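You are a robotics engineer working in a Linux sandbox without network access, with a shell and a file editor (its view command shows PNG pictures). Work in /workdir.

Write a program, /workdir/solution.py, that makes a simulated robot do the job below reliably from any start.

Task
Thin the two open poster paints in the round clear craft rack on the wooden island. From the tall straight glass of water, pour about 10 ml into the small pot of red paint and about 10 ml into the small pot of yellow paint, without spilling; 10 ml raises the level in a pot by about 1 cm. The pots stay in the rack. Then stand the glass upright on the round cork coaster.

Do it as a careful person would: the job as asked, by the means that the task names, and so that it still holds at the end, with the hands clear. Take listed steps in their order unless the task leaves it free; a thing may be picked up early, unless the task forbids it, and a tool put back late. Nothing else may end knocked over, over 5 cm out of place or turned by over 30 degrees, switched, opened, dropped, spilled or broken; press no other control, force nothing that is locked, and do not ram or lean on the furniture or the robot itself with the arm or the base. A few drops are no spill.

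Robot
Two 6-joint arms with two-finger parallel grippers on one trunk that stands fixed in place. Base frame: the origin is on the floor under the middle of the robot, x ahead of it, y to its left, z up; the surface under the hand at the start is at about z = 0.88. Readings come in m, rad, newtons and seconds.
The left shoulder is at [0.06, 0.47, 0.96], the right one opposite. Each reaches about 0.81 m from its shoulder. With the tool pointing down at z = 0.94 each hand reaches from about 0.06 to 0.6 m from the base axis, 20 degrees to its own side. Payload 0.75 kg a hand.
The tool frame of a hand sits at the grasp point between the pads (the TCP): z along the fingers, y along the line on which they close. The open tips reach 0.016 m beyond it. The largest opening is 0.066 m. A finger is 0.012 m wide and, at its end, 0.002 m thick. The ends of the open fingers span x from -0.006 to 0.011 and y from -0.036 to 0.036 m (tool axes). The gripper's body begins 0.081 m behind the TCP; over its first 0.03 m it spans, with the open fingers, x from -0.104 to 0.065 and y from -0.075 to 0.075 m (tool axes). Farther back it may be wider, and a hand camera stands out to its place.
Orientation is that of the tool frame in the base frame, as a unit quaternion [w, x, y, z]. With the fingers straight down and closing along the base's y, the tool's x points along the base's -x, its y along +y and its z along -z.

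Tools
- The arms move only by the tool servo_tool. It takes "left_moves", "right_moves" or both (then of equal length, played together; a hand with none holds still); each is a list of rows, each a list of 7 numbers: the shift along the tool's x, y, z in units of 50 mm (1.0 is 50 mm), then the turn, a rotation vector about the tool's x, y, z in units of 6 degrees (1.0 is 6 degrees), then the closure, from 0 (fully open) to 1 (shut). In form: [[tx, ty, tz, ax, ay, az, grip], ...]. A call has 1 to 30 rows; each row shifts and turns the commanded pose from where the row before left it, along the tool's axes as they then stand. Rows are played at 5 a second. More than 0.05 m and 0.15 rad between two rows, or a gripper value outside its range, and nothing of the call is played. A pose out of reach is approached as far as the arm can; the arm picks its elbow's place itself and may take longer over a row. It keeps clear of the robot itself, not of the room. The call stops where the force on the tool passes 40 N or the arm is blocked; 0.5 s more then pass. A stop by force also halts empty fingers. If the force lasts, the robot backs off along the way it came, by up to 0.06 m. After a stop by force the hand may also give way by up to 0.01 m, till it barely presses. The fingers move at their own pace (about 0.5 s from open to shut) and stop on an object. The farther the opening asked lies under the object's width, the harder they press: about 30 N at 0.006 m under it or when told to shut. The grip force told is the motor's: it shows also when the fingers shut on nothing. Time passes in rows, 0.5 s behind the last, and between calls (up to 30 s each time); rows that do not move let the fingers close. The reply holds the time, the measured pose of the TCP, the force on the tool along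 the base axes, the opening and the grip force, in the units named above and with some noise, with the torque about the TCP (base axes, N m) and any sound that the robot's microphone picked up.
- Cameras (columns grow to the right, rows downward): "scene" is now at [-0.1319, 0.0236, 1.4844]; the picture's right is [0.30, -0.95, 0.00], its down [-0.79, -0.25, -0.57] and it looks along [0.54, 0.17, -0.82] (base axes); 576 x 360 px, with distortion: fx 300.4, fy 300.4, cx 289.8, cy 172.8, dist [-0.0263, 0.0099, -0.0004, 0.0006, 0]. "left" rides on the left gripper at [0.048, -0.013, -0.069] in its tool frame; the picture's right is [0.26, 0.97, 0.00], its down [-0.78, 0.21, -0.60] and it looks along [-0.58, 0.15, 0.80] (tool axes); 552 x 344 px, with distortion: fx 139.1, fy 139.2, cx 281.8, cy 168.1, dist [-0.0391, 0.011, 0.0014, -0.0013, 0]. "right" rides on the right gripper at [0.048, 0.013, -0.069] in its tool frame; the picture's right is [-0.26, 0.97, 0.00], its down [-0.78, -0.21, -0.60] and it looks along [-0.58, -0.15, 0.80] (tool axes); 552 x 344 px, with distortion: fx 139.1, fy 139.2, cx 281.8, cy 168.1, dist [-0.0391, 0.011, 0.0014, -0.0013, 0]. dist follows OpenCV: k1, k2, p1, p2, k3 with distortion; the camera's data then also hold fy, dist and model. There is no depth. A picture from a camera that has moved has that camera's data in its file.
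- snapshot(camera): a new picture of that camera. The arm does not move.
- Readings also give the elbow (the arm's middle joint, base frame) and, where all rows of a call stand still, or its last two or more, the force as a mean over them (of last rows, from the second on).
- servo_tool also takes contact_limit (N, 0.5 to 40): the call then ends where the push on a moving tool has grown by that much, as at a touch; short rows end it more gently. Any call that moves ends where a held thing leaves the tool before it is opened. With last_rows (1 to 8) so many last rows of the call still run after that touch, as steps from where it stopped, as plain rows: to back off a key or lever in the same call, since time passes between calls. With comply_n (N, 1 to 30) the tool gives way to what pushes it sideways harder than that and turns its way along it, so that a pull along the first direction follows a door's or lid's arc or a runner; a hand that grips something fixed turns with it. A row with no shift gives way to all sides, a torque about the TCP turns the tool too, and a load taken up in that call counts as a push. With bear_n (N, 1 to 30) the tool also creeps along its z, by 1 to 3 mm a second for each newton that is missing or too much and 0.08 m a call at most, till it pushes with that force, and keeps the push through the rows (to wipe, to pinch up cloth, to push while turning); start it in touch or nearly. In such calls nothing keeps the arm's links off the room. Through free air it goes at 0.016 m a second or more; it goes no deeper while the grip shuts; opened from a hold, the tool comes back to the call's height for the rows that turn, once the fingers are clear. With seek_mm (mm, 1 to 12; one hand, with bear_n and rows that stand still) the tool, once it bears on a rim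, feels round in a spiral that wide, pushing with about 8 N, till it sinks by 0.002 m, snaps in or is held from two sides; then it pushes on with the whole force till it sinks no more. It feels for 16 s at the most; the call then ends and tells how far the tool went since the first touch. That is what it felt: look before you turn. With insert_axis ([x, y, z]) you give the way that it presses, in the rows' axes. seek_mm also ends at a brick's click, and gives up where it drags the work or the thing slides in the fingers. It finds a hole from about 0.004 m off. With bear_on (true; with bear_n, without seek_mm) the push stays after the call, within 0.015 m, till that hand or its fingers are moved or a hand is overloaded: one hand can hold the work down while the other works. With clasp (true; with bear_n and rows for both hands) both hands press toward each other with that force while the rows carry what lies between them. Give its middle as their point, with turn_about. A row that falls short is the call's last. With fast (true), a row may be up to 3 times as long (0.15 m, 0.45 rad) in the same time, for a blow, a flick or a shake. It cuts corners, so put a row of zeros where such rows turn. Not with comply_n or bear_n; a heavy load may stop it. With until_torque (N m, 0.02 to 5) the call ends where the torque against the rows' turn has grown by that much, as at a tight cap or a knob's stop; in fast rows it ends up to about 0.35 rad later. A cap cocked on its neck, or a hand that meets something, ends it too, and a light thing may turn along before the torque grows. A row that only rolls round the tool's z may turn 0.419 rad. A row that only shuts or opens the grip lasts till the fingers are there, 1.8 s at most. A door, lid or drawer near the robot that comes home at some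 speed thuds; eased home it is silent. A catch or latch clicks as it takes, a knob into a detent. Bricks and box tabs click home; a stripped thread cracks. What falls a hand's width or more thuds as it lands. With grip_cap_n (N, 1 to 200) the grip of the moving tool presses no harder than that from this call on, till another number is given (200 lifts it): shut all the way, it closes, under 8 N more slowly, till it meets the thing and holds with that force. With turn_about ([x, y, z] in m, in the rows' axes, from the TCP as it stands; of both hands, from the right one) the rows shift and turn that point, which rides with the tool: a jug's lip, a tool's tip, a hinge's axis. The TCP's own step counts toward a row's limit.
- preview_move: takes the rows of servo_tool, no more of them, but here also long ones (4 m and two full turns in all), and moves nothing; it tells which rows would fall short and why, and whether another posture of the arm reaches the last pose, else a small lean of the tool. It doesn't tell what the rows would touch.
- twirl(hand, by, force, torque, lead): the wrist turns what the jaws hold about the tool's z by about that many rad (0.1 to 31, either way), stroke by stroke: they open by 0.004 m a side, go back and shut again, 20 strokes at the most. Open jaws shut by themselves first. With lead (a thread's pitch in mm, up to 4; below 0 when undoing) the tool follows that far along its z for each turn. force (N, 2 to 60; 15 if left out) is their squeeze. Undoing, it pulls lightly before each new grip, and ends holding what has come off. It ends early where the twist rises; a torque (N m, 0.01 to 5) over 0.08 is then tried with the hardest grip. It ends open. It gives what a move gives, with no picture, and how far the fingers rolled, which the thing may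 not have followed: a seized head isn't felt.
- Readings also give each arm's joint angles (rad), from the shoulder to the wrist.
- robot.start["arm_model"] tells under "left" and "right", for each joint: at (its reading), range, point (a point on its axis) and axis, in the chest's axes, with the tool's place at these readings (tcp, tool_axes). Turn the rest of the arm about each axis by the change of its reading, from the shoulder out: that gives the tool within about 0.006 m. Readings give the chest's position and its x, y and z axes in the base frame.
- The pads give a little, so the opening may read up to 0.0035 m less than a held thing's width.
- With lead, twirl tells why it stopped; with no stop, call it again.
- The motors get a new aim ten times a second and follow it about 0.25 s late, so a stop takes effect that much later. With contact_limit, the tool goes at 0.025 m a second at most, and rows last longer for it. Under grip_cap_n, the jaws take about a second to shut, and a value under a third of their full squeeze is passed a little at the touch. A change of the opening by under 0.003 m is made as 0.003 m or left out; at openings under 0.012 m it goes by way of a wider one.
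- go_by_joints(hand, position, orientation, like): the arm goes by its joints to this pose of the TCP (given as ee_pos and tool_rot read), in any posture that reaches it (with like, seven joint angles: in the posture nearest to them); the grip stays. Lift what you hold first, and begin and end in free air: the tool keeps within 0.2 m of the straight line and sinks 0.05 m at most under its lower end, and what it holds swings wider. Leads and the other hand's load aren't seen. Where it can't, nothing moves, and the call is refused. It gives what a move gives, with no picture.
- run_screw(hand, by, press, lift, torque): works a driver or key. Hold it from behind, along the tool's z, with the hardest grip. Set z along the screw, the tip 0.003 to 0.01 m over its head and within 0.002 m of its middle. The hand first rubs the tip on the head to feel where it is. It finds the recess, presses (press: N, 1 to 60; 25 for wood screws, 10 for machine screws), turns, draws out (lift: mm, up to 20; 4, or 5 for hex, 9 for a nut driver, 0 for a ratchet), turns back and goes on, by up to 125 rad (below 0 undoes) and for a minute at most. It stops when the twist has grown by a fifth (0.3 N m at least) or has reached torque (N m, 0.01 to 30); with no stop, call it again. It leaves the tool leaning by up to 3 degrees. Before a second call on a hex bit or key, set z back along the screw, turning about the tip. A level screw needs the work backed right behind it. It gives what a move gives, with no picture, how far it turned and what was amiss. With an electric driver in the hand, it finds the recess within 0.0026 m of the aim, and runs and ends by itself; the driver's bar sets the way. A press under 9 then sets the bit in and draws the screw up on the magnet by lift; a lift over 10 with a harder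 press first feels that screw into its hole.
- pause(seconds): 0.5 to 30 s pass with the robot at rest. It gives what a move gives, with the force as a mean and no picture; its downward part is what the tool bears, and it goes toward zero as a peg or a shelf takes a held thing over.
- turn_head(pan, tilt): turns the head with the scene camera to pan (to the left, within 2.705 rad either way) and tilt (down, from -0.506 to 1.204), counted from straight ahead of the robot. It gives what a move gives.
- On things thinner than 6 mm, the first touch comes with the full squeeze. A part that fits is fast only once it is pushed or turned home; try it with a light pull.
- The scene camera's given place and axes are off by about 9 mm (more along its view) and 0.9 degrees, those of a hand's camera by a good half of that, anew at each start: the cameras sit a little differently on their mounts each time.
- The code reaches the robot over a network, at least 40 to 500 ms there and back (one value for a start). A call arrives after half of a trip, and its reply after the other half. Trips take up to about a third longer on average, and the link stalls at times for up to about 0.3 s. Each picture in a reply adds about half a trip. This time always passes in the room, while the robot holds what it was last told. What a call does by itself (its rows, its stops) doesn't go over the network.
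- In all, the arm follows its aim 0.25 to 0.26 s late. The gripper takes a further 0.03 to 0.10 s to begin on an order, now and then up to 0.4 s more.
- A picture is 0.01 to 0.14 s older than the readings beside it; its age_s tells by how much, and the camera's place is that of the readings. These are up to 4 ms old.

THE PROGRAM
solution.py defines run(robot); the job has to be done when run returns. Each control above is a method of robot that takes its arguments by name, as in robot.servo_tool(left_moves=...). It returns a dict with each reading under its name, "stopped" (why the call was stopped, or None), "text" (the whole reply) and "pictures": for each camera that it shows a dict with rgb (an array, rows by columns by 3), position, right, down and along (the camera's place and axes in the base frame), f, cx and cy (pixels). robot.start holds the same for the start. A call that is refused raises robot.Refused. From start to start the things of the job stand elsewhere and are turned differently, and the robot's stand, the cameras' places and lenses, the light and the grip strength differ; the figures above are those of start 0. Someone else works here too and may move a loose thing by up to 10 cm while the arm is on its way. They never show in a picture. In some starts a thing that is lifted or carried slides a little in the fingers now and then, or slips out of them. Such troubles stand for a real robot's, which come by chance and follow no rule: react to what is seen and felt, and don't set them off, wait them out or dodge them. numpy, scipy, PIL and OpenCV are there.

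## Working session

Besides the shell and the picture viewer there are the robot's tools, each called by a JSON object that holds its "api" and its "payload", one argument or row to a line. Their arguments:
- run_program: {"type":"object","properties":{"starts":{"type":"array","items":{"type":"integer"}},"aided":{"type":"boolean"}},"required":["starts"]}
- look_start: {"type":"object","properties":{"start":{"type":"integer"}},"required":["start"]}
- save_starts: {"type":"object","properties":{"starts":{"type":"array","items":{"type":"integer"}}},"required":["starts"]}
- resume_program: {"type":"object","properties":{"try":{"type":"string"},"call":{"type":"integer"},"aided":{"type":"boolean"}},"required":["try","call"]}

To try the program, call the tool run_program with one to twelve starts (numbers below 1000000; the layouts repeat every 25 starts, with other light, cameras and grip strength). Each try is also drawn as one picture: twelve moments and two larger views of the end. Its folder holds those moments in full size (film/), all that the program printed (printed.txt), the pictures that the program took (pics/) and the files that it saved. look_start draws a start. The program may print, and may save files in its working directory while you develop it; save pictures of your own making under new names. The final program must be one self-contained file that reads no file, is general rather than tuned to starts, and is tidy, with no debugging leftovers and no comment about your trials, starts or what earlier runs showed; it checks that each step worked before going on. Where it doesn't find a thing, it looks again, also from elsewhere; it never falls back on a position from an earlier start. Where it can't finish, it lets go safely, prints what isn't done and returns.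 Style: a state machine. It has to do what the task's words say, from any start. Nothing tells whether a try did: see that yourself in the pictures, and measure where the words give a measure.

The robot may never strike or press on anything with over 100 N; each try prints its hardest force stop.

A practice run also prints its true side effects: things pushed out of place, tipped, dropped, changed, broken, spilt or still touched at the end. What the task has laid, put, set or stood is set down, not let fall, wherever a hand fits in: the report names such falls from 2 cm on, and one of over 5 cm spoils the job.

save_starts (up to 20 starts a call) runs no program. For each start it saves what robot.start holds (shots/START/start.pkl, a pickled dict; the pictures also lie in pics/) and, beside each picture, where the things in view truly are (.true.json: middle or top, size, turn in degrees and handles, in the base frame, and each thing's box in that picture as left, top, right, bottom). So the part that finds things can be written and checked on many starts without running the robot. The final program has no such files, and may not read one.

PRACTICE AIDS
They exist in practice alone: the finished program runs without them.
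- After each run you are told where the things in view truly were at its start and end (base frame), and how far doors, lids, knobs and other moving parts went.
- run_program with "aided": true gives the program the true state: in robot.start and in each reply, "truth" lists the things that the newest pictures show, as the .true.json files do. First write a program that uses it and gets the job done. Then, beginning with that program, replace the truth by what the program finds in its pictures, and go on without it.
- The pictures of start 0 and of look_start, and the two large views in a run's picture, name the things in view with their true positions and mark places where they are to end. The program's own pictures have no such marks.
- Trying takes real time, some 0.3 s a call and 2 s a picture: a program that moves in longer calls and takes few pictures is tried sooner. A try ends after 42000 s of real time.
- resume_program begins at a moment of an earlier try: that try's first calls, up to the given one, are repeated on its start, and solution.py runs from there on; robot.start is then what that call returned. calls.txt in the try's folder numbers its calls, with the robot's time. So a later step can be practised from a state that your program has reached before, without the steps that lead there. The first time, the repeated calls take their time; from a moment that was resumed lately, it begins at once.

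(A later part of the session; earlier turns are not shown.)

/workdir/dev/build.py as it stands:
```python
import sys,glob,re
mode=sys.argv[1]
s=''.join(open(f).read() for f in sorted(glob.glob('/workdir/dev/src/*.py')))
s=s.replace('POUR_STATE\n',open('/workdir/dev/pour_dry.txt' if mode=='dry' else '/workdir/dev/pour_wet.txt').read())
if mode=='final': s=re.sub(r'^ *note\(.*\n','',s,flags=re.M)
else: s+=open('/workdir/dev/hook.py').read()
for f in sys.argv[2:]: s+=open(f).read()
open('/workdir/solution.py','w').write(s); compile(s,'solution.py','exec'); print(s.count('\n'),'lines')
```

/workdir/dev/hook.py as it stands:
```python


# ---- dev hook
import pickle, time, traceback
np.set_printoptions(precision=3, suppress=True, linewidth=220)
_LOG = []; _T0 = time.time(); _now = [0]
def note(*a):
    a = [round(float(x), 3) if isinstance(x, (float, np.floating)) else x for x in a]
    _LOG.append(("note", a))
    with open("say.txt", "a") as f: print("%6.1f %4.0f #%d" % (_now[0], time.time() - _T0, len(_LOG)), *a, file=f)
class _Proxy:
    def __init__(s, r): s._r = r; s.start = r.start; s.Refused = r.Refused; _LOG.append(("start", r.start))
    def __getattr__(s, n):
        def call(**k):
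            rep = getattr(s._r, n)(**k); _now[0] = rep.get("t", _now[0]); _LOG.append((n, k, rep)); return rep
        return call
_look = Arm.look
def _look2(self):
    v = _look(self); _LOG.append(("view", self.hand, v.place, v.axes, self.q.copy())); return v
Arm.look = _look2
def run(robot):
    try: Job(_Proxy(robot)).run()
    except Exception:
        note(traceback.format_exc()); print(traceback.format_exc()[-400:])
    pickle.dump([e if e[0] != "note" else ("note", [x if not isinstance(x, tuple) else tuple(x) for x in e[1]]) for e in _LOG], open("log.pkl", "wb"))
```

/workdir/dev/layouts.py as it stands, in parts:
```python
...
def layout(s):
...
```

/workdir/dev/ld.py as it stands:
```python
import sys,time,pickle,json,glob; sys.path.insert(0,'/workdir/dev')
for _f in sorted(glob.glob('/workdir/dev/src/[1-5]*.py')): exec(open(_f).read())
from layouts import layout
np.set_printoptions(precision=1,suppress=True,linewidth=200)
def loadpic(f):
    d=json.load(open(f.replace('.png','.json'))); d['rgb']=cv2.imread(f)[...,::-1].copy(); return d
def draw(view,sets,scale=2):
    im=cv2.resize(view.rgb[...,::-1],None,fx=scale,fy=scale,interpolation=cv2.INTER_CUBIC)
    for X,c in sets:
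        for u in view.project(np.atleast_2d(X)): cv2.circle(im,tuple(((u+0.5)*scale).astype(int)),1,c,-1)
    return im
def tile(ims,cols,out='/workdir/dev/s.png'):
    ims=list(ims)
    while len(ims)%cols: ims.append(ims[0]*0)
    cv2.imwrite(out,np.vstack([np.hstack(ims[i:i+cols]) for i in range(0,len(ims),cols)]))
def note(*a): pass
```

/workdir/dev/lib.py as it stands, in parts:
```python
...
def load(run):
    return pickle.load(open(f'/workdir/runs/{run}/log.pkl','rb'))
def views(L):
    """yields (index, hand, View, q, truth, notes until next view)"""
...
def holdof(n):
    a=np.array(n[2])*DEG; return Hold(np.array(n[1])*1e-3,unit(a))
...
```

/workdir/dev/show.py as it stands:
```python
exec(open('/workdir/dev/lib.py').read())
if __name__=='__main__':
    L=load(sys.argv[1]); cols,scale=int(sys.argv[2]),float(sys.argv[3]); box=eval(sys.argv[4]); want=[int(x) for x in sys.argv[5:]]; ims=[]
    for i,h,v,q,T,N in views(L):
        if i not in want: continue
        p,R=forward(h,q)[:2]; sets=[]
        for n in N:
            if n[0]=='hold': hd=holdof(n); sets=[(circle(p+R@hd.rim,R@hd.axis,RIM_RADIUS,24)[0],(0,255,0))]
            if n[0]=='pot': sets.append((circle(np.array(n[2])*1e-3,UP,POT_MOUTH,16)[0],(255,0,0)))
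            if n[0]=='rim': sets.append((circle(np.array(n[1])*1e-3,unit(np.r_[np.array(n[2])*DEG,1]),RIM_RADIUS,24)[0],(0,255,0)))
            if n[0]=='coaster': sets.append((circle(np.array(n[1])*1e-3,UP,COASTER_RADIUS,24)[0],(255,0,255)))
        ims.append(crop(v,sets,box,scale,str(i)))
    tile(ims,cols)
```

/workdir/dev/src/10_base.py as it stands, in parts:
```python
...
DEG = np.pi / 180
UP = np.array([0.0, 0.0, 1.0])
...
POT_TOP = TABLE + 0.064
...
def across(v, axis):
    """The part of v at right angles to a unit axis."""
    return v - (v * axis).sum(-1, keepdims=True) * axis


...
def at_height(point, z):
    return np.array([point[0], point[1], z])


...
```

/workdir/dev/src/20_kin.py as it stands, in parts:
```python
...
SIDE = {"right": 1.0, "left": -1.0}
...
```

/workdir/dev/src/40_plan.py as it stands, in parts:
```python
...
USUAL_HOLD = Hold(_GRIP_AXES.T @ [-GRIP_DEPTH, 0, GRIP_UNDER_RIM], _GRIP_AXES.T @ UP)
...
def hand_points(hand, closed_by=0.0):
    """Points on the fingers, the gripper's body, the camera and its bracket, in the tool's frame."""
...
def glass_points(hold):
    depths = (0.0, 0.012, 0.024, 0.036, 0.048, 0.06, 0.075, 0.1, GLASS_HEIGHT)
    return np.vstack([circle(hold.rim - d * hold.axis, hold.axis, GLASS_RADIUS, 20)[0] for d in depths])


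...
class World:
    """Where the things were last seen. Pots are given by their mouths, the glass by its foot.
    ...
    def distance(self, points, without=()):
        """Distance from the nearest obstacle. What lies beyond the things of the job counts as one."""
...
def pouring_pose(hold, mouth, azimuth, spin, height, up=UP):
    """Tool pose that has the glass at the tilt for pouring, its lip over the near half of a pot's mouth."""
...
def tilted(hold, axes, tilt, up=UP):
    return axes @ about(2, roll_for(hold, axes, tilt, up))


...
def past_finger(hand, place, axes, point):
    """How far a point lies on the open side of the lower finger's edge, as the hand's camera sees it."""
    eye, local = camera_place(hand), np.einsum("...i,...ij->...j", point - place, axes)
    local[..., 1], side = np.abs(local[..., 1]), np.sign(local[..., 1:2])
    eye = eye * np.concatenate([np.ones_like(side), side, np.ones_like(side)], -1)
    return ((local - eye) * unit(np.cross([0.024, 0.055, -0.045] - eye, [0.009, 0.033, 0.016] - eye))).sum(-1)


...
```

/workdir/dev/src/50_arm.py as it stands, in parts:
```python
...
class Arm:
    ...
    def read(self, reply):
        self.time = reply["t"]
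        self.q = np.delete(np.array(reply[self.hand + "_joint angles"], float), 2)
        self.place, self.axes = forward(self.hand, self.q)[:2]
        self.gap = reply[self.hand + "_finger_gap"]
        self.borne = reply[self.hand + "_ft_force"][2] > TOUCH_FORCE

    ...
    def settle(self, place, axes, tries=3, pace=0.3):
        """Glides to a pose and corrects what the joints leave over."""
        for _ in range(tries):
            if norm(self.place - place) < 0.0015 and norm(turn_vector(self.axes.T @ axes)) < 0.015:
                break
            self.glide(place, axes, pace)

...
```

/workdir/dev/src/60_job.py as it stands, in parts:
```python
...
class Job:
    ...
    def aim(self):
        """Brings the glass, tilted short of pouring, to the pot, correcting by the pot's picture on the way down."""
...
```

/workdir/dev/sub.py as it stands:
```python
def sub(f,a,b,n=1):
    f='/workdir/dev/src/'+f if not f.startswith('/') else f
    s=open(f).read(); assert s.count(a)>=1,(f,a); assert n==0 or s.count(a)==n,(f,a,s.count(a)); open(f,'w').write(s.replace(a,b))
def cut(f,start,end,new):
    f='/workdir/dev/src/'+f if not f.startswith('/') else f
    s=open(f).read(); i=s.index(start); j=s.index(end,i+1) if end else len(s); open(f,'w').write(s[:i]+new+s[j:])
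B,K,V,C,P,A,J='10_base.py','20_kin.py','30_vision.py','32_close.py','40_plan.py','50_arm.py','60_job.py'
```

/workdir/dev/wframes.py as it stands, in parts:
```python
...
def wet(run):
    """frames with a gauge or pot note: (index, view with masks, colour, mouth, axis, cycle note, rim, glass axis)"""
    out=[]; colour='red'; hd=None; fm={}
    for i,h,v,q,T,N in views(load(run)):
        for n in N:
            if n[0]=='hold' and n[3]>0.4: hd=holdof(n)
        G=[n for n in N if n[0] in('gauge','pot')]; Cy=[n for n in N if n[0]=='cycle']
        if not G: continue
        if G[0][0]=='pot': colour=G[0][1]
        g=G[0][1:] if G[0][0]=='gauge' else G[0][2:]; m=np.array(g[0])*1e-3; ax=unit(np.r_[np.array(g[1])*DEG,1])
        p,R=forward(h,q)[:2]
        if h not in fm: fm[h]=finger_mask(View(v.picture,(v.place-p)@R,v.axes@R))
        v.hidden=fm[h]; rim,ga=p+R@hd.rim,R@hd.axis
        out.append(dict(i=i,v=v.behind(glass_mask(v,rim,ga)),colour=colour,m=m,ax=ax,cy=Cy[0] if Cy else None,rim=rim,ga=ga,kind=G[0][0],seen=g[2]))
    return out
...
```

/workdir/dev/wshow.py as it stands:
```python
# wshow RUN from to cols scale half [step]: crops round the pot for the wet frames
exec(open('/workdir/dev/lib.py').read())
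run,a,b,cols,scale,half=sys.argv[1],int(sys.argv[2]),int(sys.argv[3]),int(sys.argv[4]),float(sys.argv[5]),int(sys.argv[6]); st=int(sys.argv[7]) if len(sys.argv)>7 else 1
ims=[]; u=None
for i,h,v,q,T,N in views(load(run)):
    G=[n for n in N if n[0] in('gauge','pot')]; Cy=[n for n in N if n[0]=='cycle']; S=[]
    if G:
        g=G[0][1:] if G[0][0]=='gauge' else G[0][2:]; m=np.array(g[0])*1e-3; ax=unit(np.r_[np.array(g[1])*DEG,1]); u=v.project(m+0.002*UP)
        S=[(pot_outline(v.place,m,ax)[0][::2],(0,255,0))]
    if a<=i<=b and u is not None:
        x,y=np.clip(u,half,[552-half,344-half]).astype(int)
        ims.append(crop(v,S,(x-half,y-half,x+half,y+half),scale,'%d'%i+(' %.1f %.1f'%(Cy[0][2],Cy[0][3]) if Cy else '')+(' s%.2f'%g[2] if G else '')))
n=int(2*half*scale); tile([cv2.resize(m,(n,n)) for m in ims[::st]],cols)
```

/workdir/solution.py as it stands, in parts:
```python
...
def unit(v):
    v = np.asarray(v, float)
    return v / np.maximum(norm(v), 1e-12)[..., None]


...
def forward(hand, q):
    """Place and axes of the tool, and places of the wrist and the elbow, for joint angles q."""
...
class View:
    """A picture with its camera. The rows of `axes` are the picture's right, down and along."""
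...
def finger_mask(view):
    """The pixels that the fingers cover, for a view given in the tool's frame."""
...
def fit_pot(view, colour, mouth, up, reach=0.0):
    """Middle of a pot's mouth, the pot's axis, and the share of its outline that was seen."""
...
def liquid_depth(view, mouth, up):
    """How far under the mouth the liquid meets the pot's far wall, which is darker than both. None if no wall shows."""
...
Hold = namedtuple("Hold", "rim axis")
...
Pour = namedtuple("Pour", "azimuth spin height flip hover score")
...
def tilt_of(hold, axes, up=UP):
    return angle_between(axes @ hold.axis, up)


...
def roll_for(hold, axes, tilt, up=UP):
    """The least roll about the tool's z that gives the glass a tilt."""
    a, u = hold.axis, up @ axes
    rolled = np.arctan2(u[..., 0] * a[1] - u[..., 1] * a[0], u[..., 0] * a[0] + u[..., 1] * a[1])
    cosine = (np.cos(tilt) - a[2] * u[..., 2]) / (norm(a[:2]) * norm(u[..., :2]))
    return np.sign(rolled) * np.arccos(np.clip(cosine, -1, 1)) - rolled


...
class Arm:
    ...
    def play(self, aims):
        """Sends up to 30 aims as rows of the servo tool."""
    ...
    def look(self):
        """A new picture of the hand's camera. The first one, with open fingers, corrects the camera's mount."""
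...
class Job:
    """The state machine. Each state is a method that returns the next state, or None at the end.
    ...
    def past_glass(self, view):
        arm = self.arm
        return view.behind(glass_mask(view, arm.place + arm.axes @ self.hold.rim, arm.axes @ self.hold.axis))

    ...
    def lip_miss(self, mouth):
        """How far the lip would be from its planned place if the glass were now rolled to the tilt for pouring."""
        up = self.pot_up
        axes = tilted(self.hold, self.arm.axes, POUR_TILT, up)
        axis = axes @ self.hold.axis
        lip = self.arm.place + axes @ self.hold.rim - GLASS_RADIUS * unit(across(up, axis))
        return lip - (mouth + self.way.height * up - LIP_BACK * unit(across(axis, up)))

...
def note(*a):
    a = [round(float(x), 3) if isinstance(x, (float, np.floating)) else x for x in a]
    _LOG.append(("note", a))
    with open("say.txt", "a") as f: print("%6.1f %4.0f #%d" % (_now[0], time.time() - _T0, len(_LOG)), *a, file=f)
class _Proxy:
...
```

View /workdir/dev/s.png

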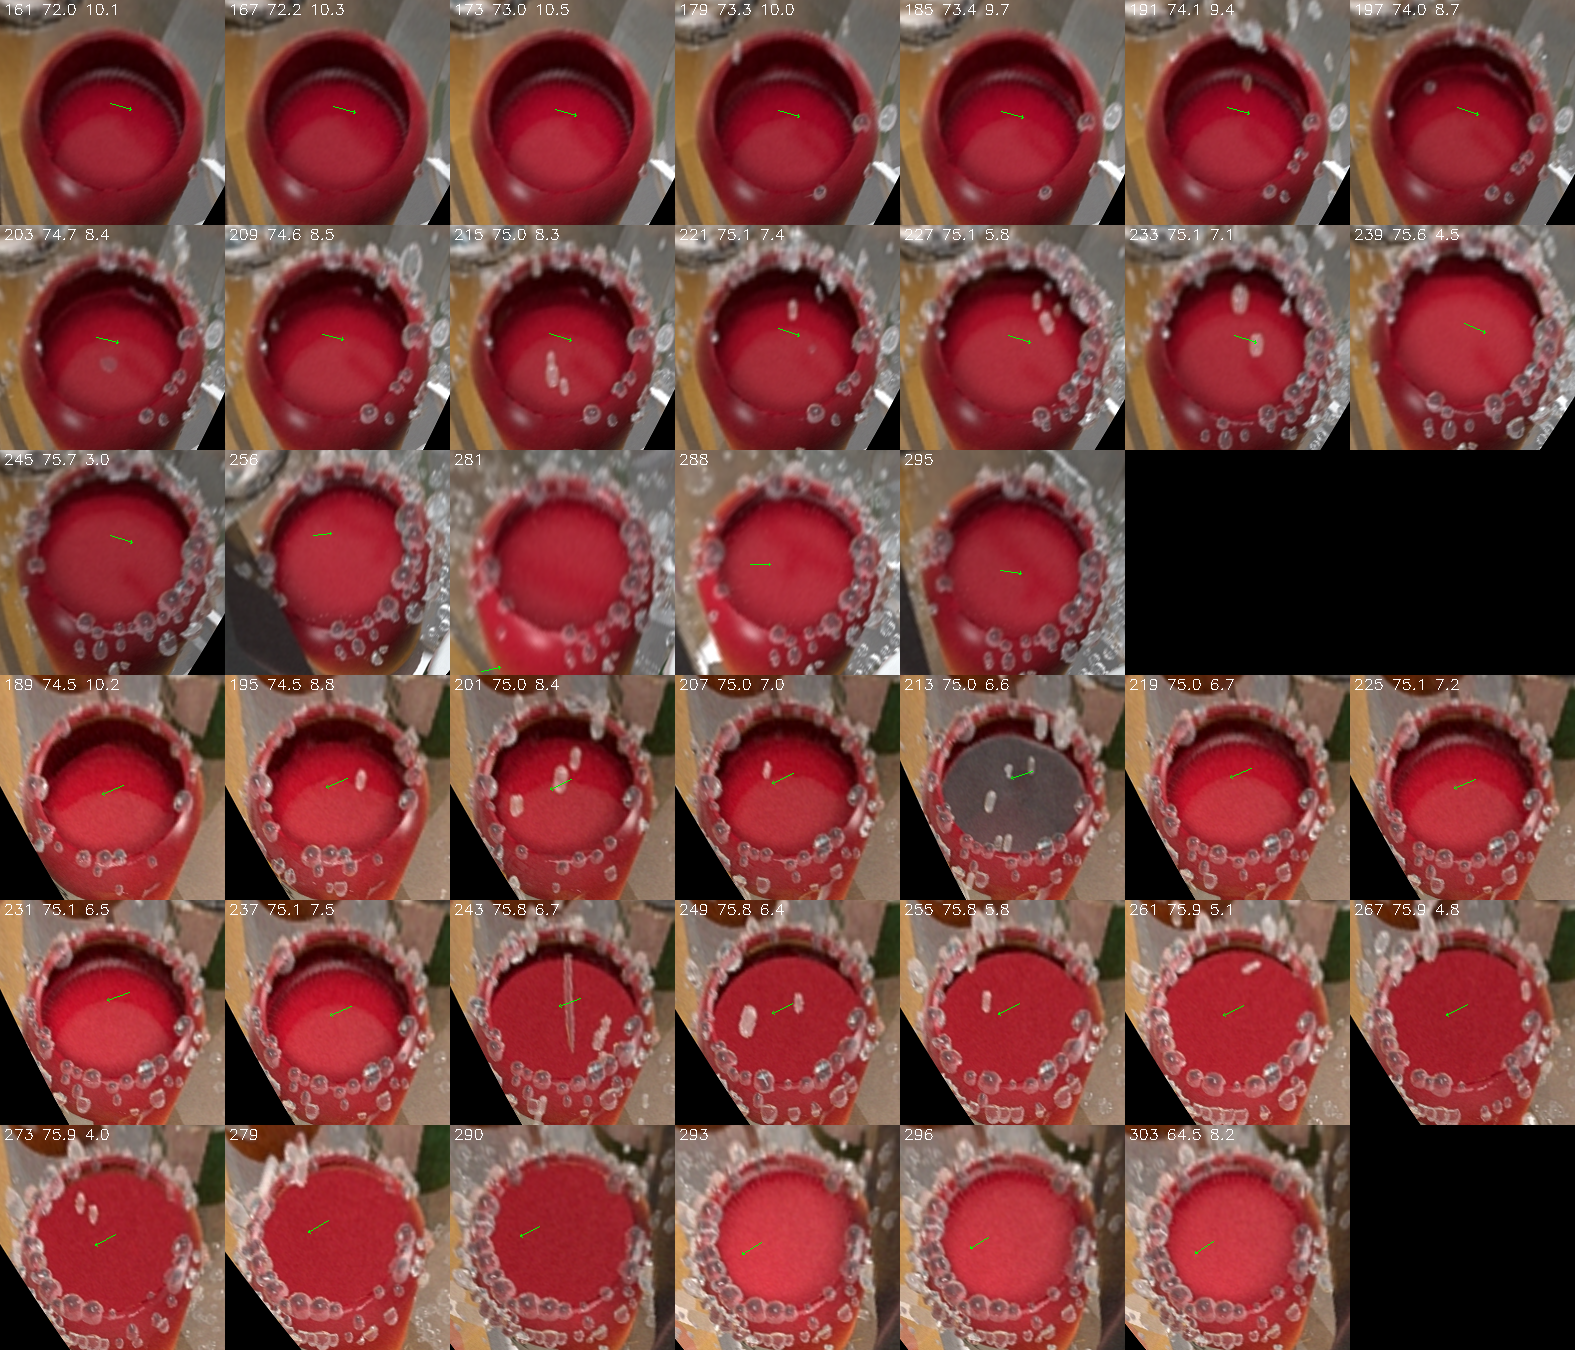

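```bash
cd /workdir; cat dev/layouts.py | head -30; cat dev/plantest.py | head -50; cat dev/why.py | head -40
```

```text
import json,glob,numpy as np
def layout(s):
    T=[]
    for f in glob.glob(f'/workdir/shots/{s}/pics/*.true.json'): T+=json.load(open(f))['things']
    def all_(n):
        out=[]
        for t in T:
            if t['name']==n and not any(np.allclose(t['centre'],o) for o in out): out.append(np.array(t['centre']))
        return out
    pots=all_('poster paint pot'); lids=[l for l in all_('paint pot lid') if l[2]>0.93]
    op=[p for p in pots if not any(np.linalg.norm(p[:2]-l[:2])<0.01 for l in lids)]
    op.sort(key=lambda p:p[1])
    g=all_('tall glass'); c=all_('coaster')
    return dict(yellow=op[0] if op else None,red=op[-1] if len(op)>1 else None,glass=g[0] if g else None,coaster=c[0] if c else None,loose=[l for l in all_('paint pot lid') if l[2]<0.9],all=T)
if __name__=='__main__':
    for s in range(25):
        L=layout(s); R=np.array([0.06,-0.47]); Lf=np.array([0.06,0.47])
        print(s,' '.join('%s %s R%.2f L%.2f |'%(k[0],np.round(L[k][:2],3),np.linalg.norm(L[k][:2]-R),np.linalg.norm(L[k][:2]-Lf)) if L[k] is not None else k+' ?' for k in('yellow','red','glass','coaster')))
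    names={}
    for s in range(25):
        for t in layout(s)['all']: names.setdefault(t['name'],set()).add(s)
    for n in names: print(n,len(names[n]))
exec(open('/workdir/dev/ld.py').read())
for s in range(25):
    L=layout(s); w=World({c:at_height(L[c],POT_TOP) for c in('red','yellow')},0); G=at_height(L['glass'],TABLE); w.coaster=at_height(L['coaster'],COASTER_TOP)
    out=[]; t=time.time()
    for h,c in(('right','red'),('left','red'),('right','yellow')):
        P=plan_pours(w,h,USUAL_HOLD,c)
        if P:
            p=P[0]; pl,ax=pouring_pose(USUAL_HOLD,w.pots[c],p.azimuth,p.spin,p.height)
            Q=[inverse(h,pl,tilted(USUAL_HOLD,ax,t_),p.flip)[0] for t_ in (READY_TILT,POUR_TILT,POUR_TILT+4*DEG)]; room=w.clearance(h,np.array(Q),USUAL_HOLD,(c,)).min()
        out.append('%s%s '%(h[0],c[0])+('%4d %3d h%2d r%2d v%2d o%2d %4.1f'%(p.azimuth/DEG,p.spin/DEG,p.height*1e3+.1,room*1e3,past_finger(h,pl,tilted(USUAL_HOLD,ax,READY_TILT),w.pots[c])*1e3,outreach(Q[0])[1]*100,p.score*1e3) if P else ' '*29))
    for h,f in(('right',G),('left',G),('right',w.coaster)):
        S=plan_stances(w,h,USUAL_HOLD,f)
        out.append(h[0]+' '+('%4d %2d'%(S[0].azimuth/DEG,S[0].score*1e3) if S else ' '*7))
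    print('%2d'%s,'|'.join(out),'%.1f'%(time.time()-t))
import sys,time; sys.path.insert(0,'dev')
for f in ('10_base','20_kin'): exec(open(f'dev/src/{f}.py').read())
exec(open('dev/src/40_plan.py').read().replace('return np.min(parts, 0)','self.parts=np.array(parts); return np.min(parts, 0)'))
def camera_place(hand): return np.array([0.048,0.013*SIDE[hand],-0.069])
from layouts import layout
np.set_printoptions(precision=1,suppress=True,linewidth=200)
names='table plate left far front wall contents lid0 lid1 lid2 pot'.split()
def why(s,h,c,az,spin,ht):
    L=layout(s); w=World({c:at_height(L[c],POT_TOP) for c in('red','yellow')},0,at_height(L['glass'],TABLE),at_height(L['coaster'],COASTER_TOP)); w.glass=None
    p,R=pouring_pose(USUAL_HOLD,w.pots[c],az*DEG,spin*DEG,ht*1e-3); pts=np.vstack([hand_points(h),glass_points(USUAL_HOLD)]); nh=len(hand_points(h))
    for t in(62,70,82):
        Rr=R@about(2,roll_to_tilt(USUAL_HOLD,R,spin*DEG,t*DEG)); w.distance(p+pts@Rr.T,(c,))
        print(s,h,c,az,spin,ht,'tilt',t,'q',[(inverse(h,p,Rr,f)[0]*57.3).round().tolist() for f in(-1,)],'%.0f'%(inverse(h,p,Rr,1)[1]*1e3),' '.join('%s %.1f %s'%(n,d.min()*1e3,(pts[d.argmin()]*1e3).round() if d.argmin()<nh else 'G%d'%((d.argmin()-nh)//20)) for n,d in zip(names,w.parts) if d.min()<0.016))
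for a in sys.argv[1:]:
    a=a.split(','); why(int(a[0]),a[1],a[2],*map(float,a[3:]))
```

```bash
cd /workdir; cat > dev/why2.py <<'E'
exec(open('/workdir/dev/ld.py').read())
src=open('/workdir/dev/src/40_plan.py').read().replace('return np.min(parts, 0)','self.parts=np.array(parts); return np.min(parts, 0)'); exec(src)
names='table plate left far front wall contents lid0 lid1 lid2 pot'.split()
def why(s,h,c,az,spin,ht):
    L=layout(s); w=World({c:at_height(L[c],POT_TOP) for c in('red','yellow')},0)
    p,R=pouring_pose(USUAL_HOLD,w.pots[c],az*DEG,SIDE[h]*spin*DEG,ht*1e-3); pts=np.vstack([hand_points(h,3),glass_points(USUAL_HOLD)]); nh=len(hand_points(h))
    for t in(62,77):
        Rr=tilted(USUAL_HOLD,R,t*DEG); w.distance(p+pts@Rr.T,(c,))
        print(s,h,c,az,spin,ht,'tilt',t,'shown %.0f'%(past_finger(h,p,Rr,w.pots[c])*1e3),' '.join('%s %.1f %s'%(n,d.min()*1e3,(pts[d.argmin()]*1e3).round() if d.argmin()<nh else 'G%d'%((d.argmin()-nh)//20)) for n,d in zip(names,w.parts) if d.min()<0.016))
if __name__=='__main__':
  for a in sys.argv[1:]:
    a=a.split(','); why(int(a[0]),a[1],a[2],*map(float,a[3:]))
E
python dev/why2.py 2,left,red,4,70,10 2,left,red,30,70,10  2,left,red,-30,70,10 2,left,red,4,60,10 7,right,red,-68,70,10 7,right,red,-90,70,10 2,right,yellow,8,75,10 2,right,yellow,30,75,10  2,right,yellow,30,60,10; python dev/plantest.py
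```

```text
2 left red 4.0 70.0 10.0 tilt 62 shown 21 front 0.2 [ -5. -36.   5.] lid1 10.0 G3
2 left red 4.0 70.0 10.0 tilt 77 shown 29 front -2.1 [ -1. -33.  16.] lid1 10.0 G3
2 left red 30.0 70.0 10.0 tilt 62 shown 21 front -5.8 G6 lid1 -6.3 G5
2 left red 30.0 70.0 10.0 tilt 77 shown 29 front -2.1 [ -1. -33.  16.] lid1 -6.0 G4
2 left red -30.0 70.0 10.0 tilt 62 shown 21 left 5.9 G8 front 0.2 [ -1. -33.  16.] wall -1.4 [ 15. -75. -72.] contents 0.1 [ 63. -23. -72.]
2 left red -30.0 70.0 10.0 tilt 77 shown 29 front -0.6 [  9. -33.  16.] wall -13.6 [ 63. -23. -72.] contents -3.6 [ 63. -23. -72.]
2 left red 4.0 60.0 10.0 tilt 62 shown 23 front -0.3 [ -1. -33.  16.] lid1 10.7 G3
2 left red 4.0 60.0 10.0 tilt 77 shown 31 front -1.4 [  9. -33.  16.] lid1 10.2 G3
7 right red -68.0 70.0 10.0 tilt 62 shown 21 left 2.2 G8 front 0.2 [-1. 33. 16.]
7 right red -68.0 70.0 10.0 tilt 77 shown 29 front -0.6 [ 9. 33. 16.]
7 right red -90.0 70.0 10.0 tilt 62 shown 21 left 2.2 G8 front 0.2 [-5. 36.  5.]
7 right red -90.0 70.0 10.0 tilt 77 shown 29 front -2.1 [-1. 33. 16.]
2 right yellow 8.0 75.0 10.0 tilt 62 shown 19 front 1.0 [-1. 33. 16.] wall 6.5 [ 63.  23. -72.] lid0 7.8 G2
2 right yellow 8.0 75.0 10.0 tilt 77 shown 27 front 0.2 [ 9. 33. 16.] wall 5.6 [ 63.  23. -72.] contents 15.6 [ 63.  23. -72.] lid0 5.7 G2
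2 right yellow 30.0 75.0 10.0 tilt 62 shown 19 front 5.1 [ 9. 33. 16.] wall -2.9 [ 63.  23. -72.] contents 0.6 [ 63.  23. -72.] lid0 15.5 G1
2 right yellow 30.0 75.0 10.0 tilt 77 shown 27 front -1.6 [ 25.  53. -33.] wall -12.3 [ 63.  23. -72.] contents -2.3 [ 63.  23. -72.] lid0 10.2 G0
2 right yellow 30.0 60.0 10.0 tilt 62 shown 23 front 3.3 [ 9. 33. 16.] wall 8.6 [ 52.  23. -60.] contents 6.0 [ 63.  23. -72.] lid0 14.3 G1
2 right yellow 30.0 60.0 10.0 tilt 77 shown 31 front 7.9 [11. 36.  5.] wall -5.5 [ 63.  23. -72.] contents 0.6 [ 63.  23. -72.] lid0 10.8 G0
 0 rr                              |lr    4 -75 h25 r 9 v19 o24  4.0|ry    0  70 h25 r 9 v21 o62  3.3|r   20 24|l  -10 24|r  -29 26 0.9
 1 rr                              |lr    4 -75 h25 r 9 v19 o29  4.0|ry    0  70 h25 r 9 v21 o57  3.3|r   20 24|l        |r  -29 26 0.8
 2 rr                              |lr    4 -70 h25 r10 v21 o31  3.3|ry    0  70 h25 r 9 v21 o65  1.2|r   14 24|l   -5 24|r   70 26 0.6
 3 rr  -16  70 h33 r 2 v21 o67 -11.6|lr    4 -75 h25 r 9 v19 o39  4.0|ry    0  70 h25 r 9 v21 o52  3.3|r  -40 24|l        |r  -14 26 1.3
 4 rr  -96  75 h25 r 9 v19 o57  4.0|lr    4 -75 h25 r 9 v19 o54  4.0|ry    0  70 h25 r 9 v21 o38  3.3|r   59 24|l        |r    0 26 1.5
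 5 rr                              |lr    4 -75 h25 r 9 v19 o36  4.0|ry    0  70 h25 r 9 v21 o55  3.3|r   -5 24|l  -40 24|r   59 26 1.1
 6 rr                              |lr    4 -75 h25 r 9 v19 o42  4.0|ry    0  70 h25 r 9 v21 o58  3.3|r   20 17|l        |r  -45 26 0.8
 7 rr  -68  75 h25 r 9 v19 o65  1.3|lr    4 -75 h25 r 9 v19 o44  4.0|ry    0  70 h25 r 9 v21 o47  3.3|r   14 24|l        |r   59 26 1.5
 8 rr  -96  75 h25 r 9 v19 o53  4.0|lr    4 -75 h25 r 9 v19 o53  4.0|ry    0  70 h25 r 9 v21 o33  3.3|r  -20 24|l        |r   59 26 1.6
 9 rr  -68  75 h25 r 9 v19 o66  0.8|lr    4 -75 h25 r 9 v19 o39  4.0|ry    0  70 h25 r 9 v21 o48  3.3|r  100 24|l        |r  -45 26 1.4
10 rr                              |lr    4 -75 h25 r 9 v19 o34  4.0|ry    0  70 h25 r 9 v21 o60  3.3|r    5 24|l   -5 24|r  -25 26 0.9
11 rr  -68  75 h25 r 9 v19 o66  0.8|lr    4 -75 h25 r 9 v19 o49  4.0|ry    0  70 h25 r 9 v21 o48  3.3|r   95 24|l        |r   45 26 1.4
12 rr  -96  75 h25 r 9 v19 o55  4.0|lr    4 -75 h25 r 9 v19 o50  4.0|ry    0  70 h25 r 9 v21 o36  3.3|r  -55 24|l        |r  -35 26 1.6
13 rr                              |lr    4 -75 h25 r 9 v19 o40  4.0|ry    0  70 h25 r 9 v21 o57  3.3|r  105 24|l        |r  -20 26 0.9
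14 rr  -20  70 h33 r 3 v21 o68 -11.1|lr    4 -75 h21 r 8 v19 o44  4.4|ry    0  70 h25 r 9 v21 o52  3.3|r    0 24|l  -29 24|r   -5 26 1.3
15 rr                              |lr    4 -75 h25 r 9 v19 o35  4.0|ry    0  70 h25 r 9 v21 o53  3.3|r   70 24|l        |r   75 26 1.1
16 rr  -16  70 h33 r 2 v21 o67 -10.5|lr    4 -75 h25 r 9 v19 o45  4.0|ry    0  70 h25 r 9 v21 o53  3.3|r  -55 24|l        |r  -20 26 1.2
17 rr                              |lr   12 -75 h29 r 6 v19 o33  0.8|ry    0  70 h25 r 9 v21 o58  3.3|r   59 24|l        |r   10 26 0.8
18 rr  -92  75 h25 r10 v19 o59  4.0|lr    4 -75 h25 r 9 v19 o51  4.0|ry    0  70 h25 r 9 v21 o41  3.3|r   65 24|l        |r  -20 26 1.5
19 rr  -68  75 h25 r 9 v19 o67 -0.1|lr    4 -75 h25 r 9 v19 o50  4.0|ry    0  70 h25 r 9 v21 o49  3.3|r   75 24|l        |r   50 26 1.3
20 rr  -84  75 h25 r10 v19 o62  4.0|lr    4 -75 h25 r 9 v19 o48  4.0|ry    0  70 h25 r 9 v21 o43  3.3|r  -50 24|l        |r   40 26 1.5
21 rr                              |lr    4 -75 h25 r 9 v19 o29  4.0|ry    0  70 h25 r 9 v21 o57  3.3|r   65 24|l        |r    0 26 0.9
22 rr                              |lr    4 -75 h25 r 9 v19 o16  4.0|ry    0  70 h25 r 9 v21 o60  2.8|r  115 24|l   14 24|r  -29 26 0.8
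23 rr  -84  75 h25 r10 v19 o59  4.0|lr    4 -75 h25 r 9 v19 o43  4.0|ry    0  70 h25 r 9 v21 o40  3.3|r    5 24|l        |r    5 26 1.6
24 rr                              |lr   12 -75 h29 r 8 v19 o39  2.5|ry   -4  80 h33 r 9 v16 o68 -4.6|r   -5 24|l  -14 24|r    5 26 0.5
```

```bash
cd /workdir; for s in 1 2 7 24; do tail -1 runs/019_start$s/say.txt | cut -c1-60; stat -c '%y' runs/019_start$s/film.png; done; grep -n "snapshot\|servo" runs/019_start24/calls.txt | awk '$2>76 && $2<86' | head -20; sed -n '/#125 /,/#150 /p' runs/019_start24/say.txt | cut -c1-170; python dev/show.py 019_start24 2 1.45 "(0,0,552,344)" 147 207
```

```text
 621.8 8906 #1484 play right 23 [-0.026 -0.206  1.157  0.005
1970-01-01 00:00:00.000000000 +0000
 472.7 4153 #1206 play right 20 [-0.024 -0.199  1.15   0.017
1970-01-01 00:00:00.000000000 +0000
 547.5 2399 #990 play right 25 [-0.012 -0.201  1.152  0.005 
1970-01-01 00:00:00.000000000 +0000
 250.3 1939 #700 STATE finish
1970-01-01 00:00:00.000000000 +0000
36:36 77.8 s servo_tool
37:37 78.0 s snapshot
38:38 79.8 s servo_tool
39:39 79.9 s snapshot
40:40 80.6 s snapshot
41:41 81.1 s snapshot
42:42 81.4 s snapshot
43:43 81.6 s snapshot
44:44 82.6 s servo_tool
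45:45 82.7 s snapshot
46:46 83.8 s servo_tool
47:47 83.9 s snapshot
48:48 84.9 s servo_tool
49:49 85.0 s snapshot
```

View /workdir/dev/s.png

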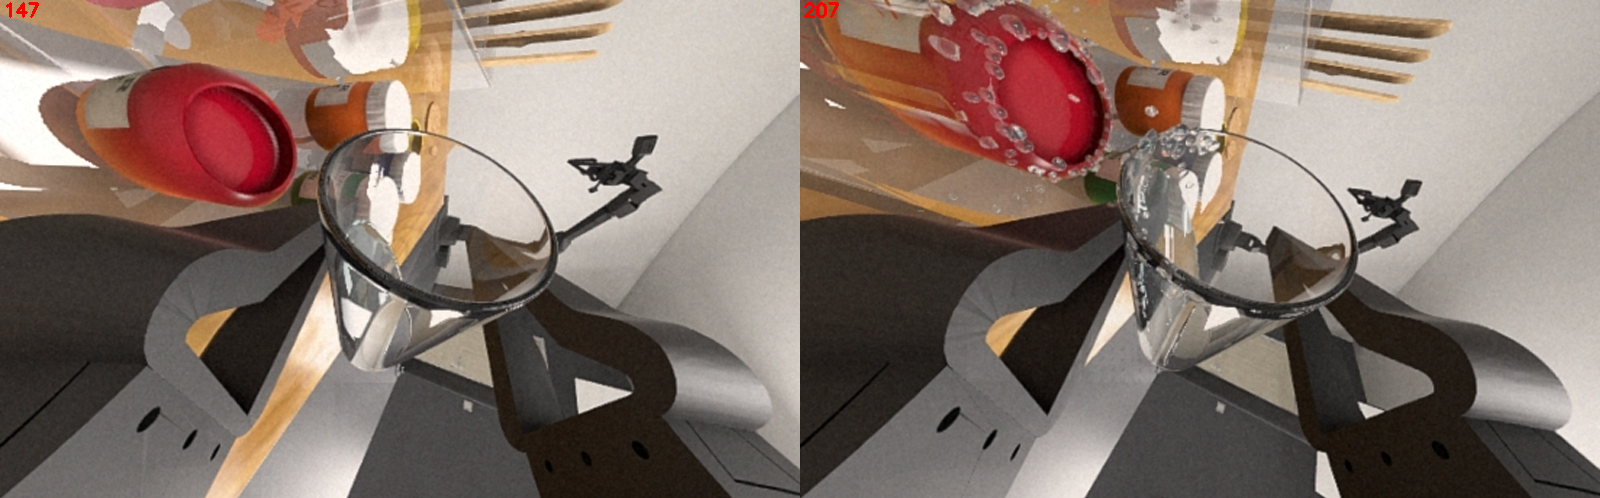

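```bash
cd /workdir; cat > dev/mkres.py <<'E'
# mkres RUN NOTEINDEX body.py : builds solution.py that resumes the aimed state and runs body(job)
exec(open('/workdir/dev/lib.py').read())
import base64,subprocess
run,idx,body=sys.argv[1],int(sys.argv[2]),sys.argv[3]
L=load(run)[:idx]; last={}; calls=0
for k,e in enumerate(L):
    if e[0]=='note': last[e[1][0]]=e[1]
    elif e[0]=='view': view=e; pic=[x for x in L[:k] if x[0]=='snapshot'][-1][2]['pictures'][e[1]]
    elif e[0]!='start': calls+=1; rep=e[2] if e[0]!='snapshot' else rep
h=view[1]; p,R=forward(h,view[4])[:2]; pl=last['play']; pot=last['pot']; way=last['way']
S=dict(hand=h,mount=((view[2]-p)@R,view[3]@R),aim=pl[3]-pl[4]*1e-3,hold=tuple(holdof(last['hold'])),colour=pot[1],mouth=np.array(pot[2])*1e-3,up=unit(np.r_[np.array(pot[3])*DEG,1]),way=way[1:5],
       rep={k:v for k,v in rep.items() if k not in('text','truth')},pic={k:(v if k!='rgb' else None) for k,v in pic.items()})
open('/workdir/dev/x_res.py','w').write('''
import base64
def run(robot):
    S = pickle.loads(base64.b64decode(%r)); r = _Proxy(robot); S["pic"]["rgb"] = np.zeros((344, 552, 3), np.uint8)
    r.start = dict(S["rep"], pictures={h: S["pic"] for h in SIDE})
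    job = Job(r); arm = job.arm = job.arms[S["hand"]]
    arm.mount = View(S["pic"], *S["mount"]); arm.fingers = finger_mask(arm.mount); arm.calibrated = True; arm.grip = 1.0; arm.aim = S["aim"]
    job.hold, job.mouth, job.pot_up, job.to_thin = Hold(*S["hold"]), S["mouth"], S["up"], [S["colour"]]
    w = S["way"]; job.way = Pour(w[0] * DEG, w[1] * DEG, w[2], w[3], None, 0)
    note("hold", job.hold.rim * 1e3, job.hold.axis / DEG, 1.0); note("colour", S["colour"])
    try: body(job, arm)
    except Exception:
        note(traceback.format_exc()); print(traceback.format_exc()[-600:])
    pickle.dump([e if e[0] != "note" else ("note", [x if not isinstance(x, tuple) else tuple(x) for x in e[1]]) for e in _LOG], open("log.pkl", "wb"))
def peek(job):
    v = job.past_glass(job.arm.look()); m, ax, seen = fit_pot(v, job.to_thin[0], job.mouth, job.pot_up); job.mouth = m if seen > 0.25 else job.mouth
    d = liquid_depth(v, job.mouth, job.pot_up); note("gauge", job.mouth * 1e3, job.pot_up[:2] / DEG, seen)
    note("cycle", job.arm.time, tilt_of(job.hold, job.arm.axes, job.pot_up) / DEG, d * 1e3 if d else -1.0, job.lip_miss(job.mouth) * 1e3, job.arm.borne)
def tilt_rows(job, tilts):
    """plays one row for each tilt in degrees, counted from the measured tilt with the present lag"""
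    arm = job.arm
    arm.play(np.array([arm.aim + [0, 0, 0, 0, 0, SIDE[arm.hand] * roll_for(job.hold, arm.axes, t * DEG, job.pot_up)] for t in tilts]))
'''%base64.b64encode(pickle.dumps(S)).decode())
subprocess.run(['python','/workdir/dev/build.py','wet','/workdir/dev/x_res.py',body]); print('resume at call',calls)
E
grep -n "STATE read_level" runs/019_start24/say.txt | head -1
cat > dev/b1.py <<'E'
def body(job, arm):
    import os; print(os.getcwd())
    peek(job); tilt_rows(job, [64, 66, 68]); tilt_rows(job, [70, 71, 72]); peek(job)
    tilt_rows(job, [73.5, 75, 76.2]); peek(job); peek(job); tilt_rows(job, [76.2]); peek(job)
    tilt_rows(job, [69, 62]); peek(job); tilt_rows(job, [62] * 3); peek(job)
E
python dev/mkres.py 019_start24 128 dev/b1.py; grep -E "#12[0-9] " runs/019_start24/say.txt | cut -c1-120
```

```text
72:  79.8  111 #129 STATE read_level
1618 lines
resume at call 39
  77.8  107 #120 pot red [486.555 265.674 937.405] [-0.966 -2.955] 0.561
  77.8  107 #121 miss [0.967 0.512 8.052]
  79.8  110 #123 play left 3 [ 0.119  0.237  1.937 -1.843 -1.204 -0.941] [ -5.914   3.237  -3.342   1.544 -17.493 -21.36
  79.8  111 #126 hold [ 33.377  -0.208 -18.363] [ 54.766   0.517 -16.831] 0.676
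  79.8  111 #127 pot red [486.564 264.539 937.947] [-0.785 -2.644] 0.537
  79.8  111 #128 miss [-0.231  1.088  0.261]
  79.8  111 #129 STATE read_level
```

{"api": "resume_program", "payload": {
  "try": "019_start24",
  "call": 39,
  "aided": true
}}

```text
start 24: the program ran to its end; ended at 89 s after 13 calls; force stops 0; side effects: highball tipped; highball is still touched; picture: runs/020_start24/film.png
truly, at the start (base frame, m): tall glass middle [0.441, -0.027, 0.955], turned 92.0 degrees; poster paint pot middle [0.486, 0.269, 0.92], turned -82.0 degrees; poster paint pot middle [0.474, 0.12, 0.92], turned -90.0 degrees; coaster middle [0.469, -0.15, 0.883], turned 43.0 degrees; paint pot lid middle [0.45, 0.163, 0.951], turned -90.0 degrees; paint pot lid middle [0.443, 0.21, 0.951], turned -90.0 degrees; poster paint pot middle [0.45, 0.163, 0.92], turned -90.0 degrees; poster paint pot middle [0.443, 0.21, 0.92], turned -90.0 degrees; paint pot lid middle [0.491, 0.18, 0.951], turned -90.0 degrees; wooden craft stick middle [0.524, 0.127, 0.983], turned -90.0 degrees; wooden craft stick middle [0.535, 0.126, 0.983], turned -90.0 degrees; glue cap middle [0.551, 0.22, 1.029], turned -90.0 degrees; poster paint pot middle [0.491, 0.18, 0.92], turned -90.0 degrees; wooden craft stick middle [0.546, 0.125, 0.984], turned -90.0 degrees; art brush middle [0.546, 0.083, 0.967], turned -90.0 degrees; wooden craft stick middle [0.557, 0.125, 0.984], turned -90.0 degrees
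truly, at the end (base frame, m): tall glass middle [0.408, 0.247, 0.976], turned 82.0 degrees; poster paint pot middle [0.486, 0.269, 0.92], turned -82.0 degrees; poster paint pot middle [0.474, 0.12, 0.92], turned -90.0 degrees; coaster middle [0.469, -0.15, 0.883], turned 43.0 degrees; paint pot lid middle [0.443, 0.21, 0.951], turned -90.0 degrees; poster paint pot middle [0.443, 0.21, 0.92], turned -90.0 degrees; paint pot lid middle [0.491, 0.18, 0.951], turned -90.0 degrees; paint pot lid middle [0.45, 0.163, 0.951], turned -90.0 degrees; poster paint pot middle [0.491, 0.18, 0.92], turned -90.0 degrees; poster paint pot middle [0.45, 0.163, 0.92], turned -90.0 degrees; glue cap middle [0.545, 0.288, 1.029], turned -90.0 degrees; glue cap middle [0.551, 0.22, 1.029], turned -90.0 degrees; tacky glue bottle middle [0.551, 0.22, 0.956], turned -90.0 degrees; craft glue bottle middle [0.545, 0.288, 0.954], turned -90.0 degrees; wooden craft stick middle [0.524, 0.127, 0.982], turned -90.0 degrees; craft turntable middle [0.565, 0.194, 0.928], turned to -0.0 degrees (shut 0.0, open 360.0)
truly, parts that move: craft turntable turns from 0 (shut) to 360 (open) degrees: -0 at the start, -0 to -0 on the way, -0 at the end
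/workdir/runs/020_start24
```

```bash
cd /workdir; grep -E " (cycle|play) " runs/020_start24/say.txt | cut -c1-130; python - <<'E'
exec(open('/workdir/dev/sub.py').read())
sub('/workdir/dev/wframes.py',"""    for i,h,v,q,T,N in views(load(run)):
        for n in N:""","""    L=load(run)
    for e in L[:4]:
        if e[0]=='note' and e[1][0]=='hold': hd=holdof(e[1])
        if e[0]=='note' and e[1][0]=='colour': colour=e[1][1]
    for i,h,v,q,T,N in views(L):
        for n in N:""")
E
python dev/wshow.py 020_start24 0 100 4 2.2 90
```

```text
   0.0   78 #7 cycle 79.8 62.082 10.544 [-0.14   1.527  0.281] False
  81.4   92 #9 play left 3 [ 0.122  0.237  1.943 -1.843 -1.194 -0.829] [ -2.914   3.237   2.658   1.544  -7.493 -21.988] 0.058 Non
  82.7  126 #11 play left 3 [ 0.122  0.237  1.943 -1.843 -1.194 -0.759] [ -2.914   3.237   2.658   1.544  -7.493 -27.696] 0.058 No
  82.7  131 #15 cycle 82.7 71.703 10.615 [-0.019  1.757 -1.187] False
  84.2  178 #17 play left 3 [ 0.122  0.237  1.943 -1.845 -1.194 -0.665] [ -2.914   3.237   2.658  -0.456  -7.493 -20.327] 0.058 No
  84.2  186 #21 cycle 84.2 76.542 5.787 [-0.179  1.924 -1.615] False
  84.2  201 #25 cycle 84.2 76.542 8.597 [-0.098  1.804 -1.499] False
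  85.5  258 #27 play left 1 [ 0.122  0.239  1.943 -1.845 -1.192 -0.668] [ -2.914   5.237   2.658  -0.456  -5.493 -16.712] 0.058 No
  85.5  268 #31 cycle 85.5 76.443 6.109 [ 0.118  2.419 -0.755] False
  86.8  338 #33 play left 2 [ 0.122  0.239  1.943 -1.845 -1.192 -0.939] [ -2.914   5.237   2.658  -0.456  -5.493 -10.715] 0.058 No
  86.8  345 #37 cycle 86.8 62.315 5.652 [ 0.252  0.756 -2.758] False
  88.3  384 #39 play left 3 [ 0.122  0.239  1.943 -1.845 -1.194 -0.946] [ -2.914   5.237   2.658  -0.456  -7.493 -11.717] 0.058 No
  88.3  386 #43 cycle 88.3 61.992 4.672 [-0.245  1.073 -1.718] False
```

View /workdir/dev/s.png

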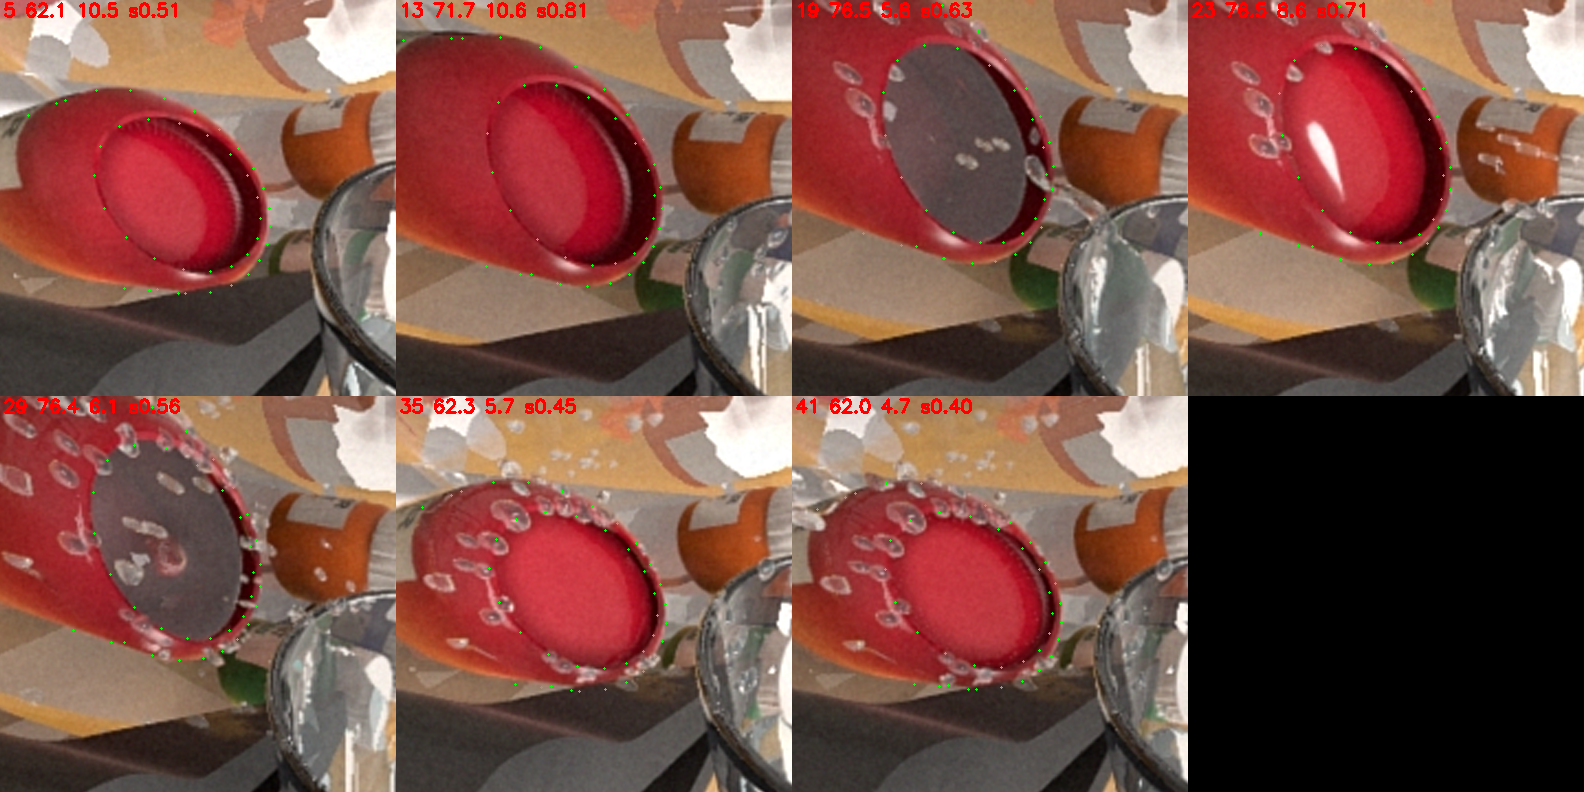

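```bash
cd /workdir; cat > dev/b2.py <<'E'
def body(job, arm):
    arm.settle(arm.place - 0.004 * unit(across(arm.axes @ job.hold.axis, UP)), arm.axes, 2)
    peek(job); tilt_rows(job, [64, 66, 68]); peek(job)
    base = arm.aim.copy()
    for peak in (75.5, 76.5, 77.2, 77.9, 78.6):
        r = SIDE[arm.hand] * roll_for(job.hold, arm.axes, peak * DEG, job.pot_up) if peak == 75.5 else r * (peak - 68) / (last - 68)
        last = peak
        arm.play(base + np.outer([0.25, 0.5, 0.75, 1, 1, 0.3, 0], [0, 0, 0, 0, 0, r])); note("peak", peak, r / DEG); peek(job)
        arm.play(np.tile(base, (4, 1))); peek(job)
E
python dev/mkres.py 019_start24 128 dev/b2.py
```

```text
1622 lines
resume at call 39
```

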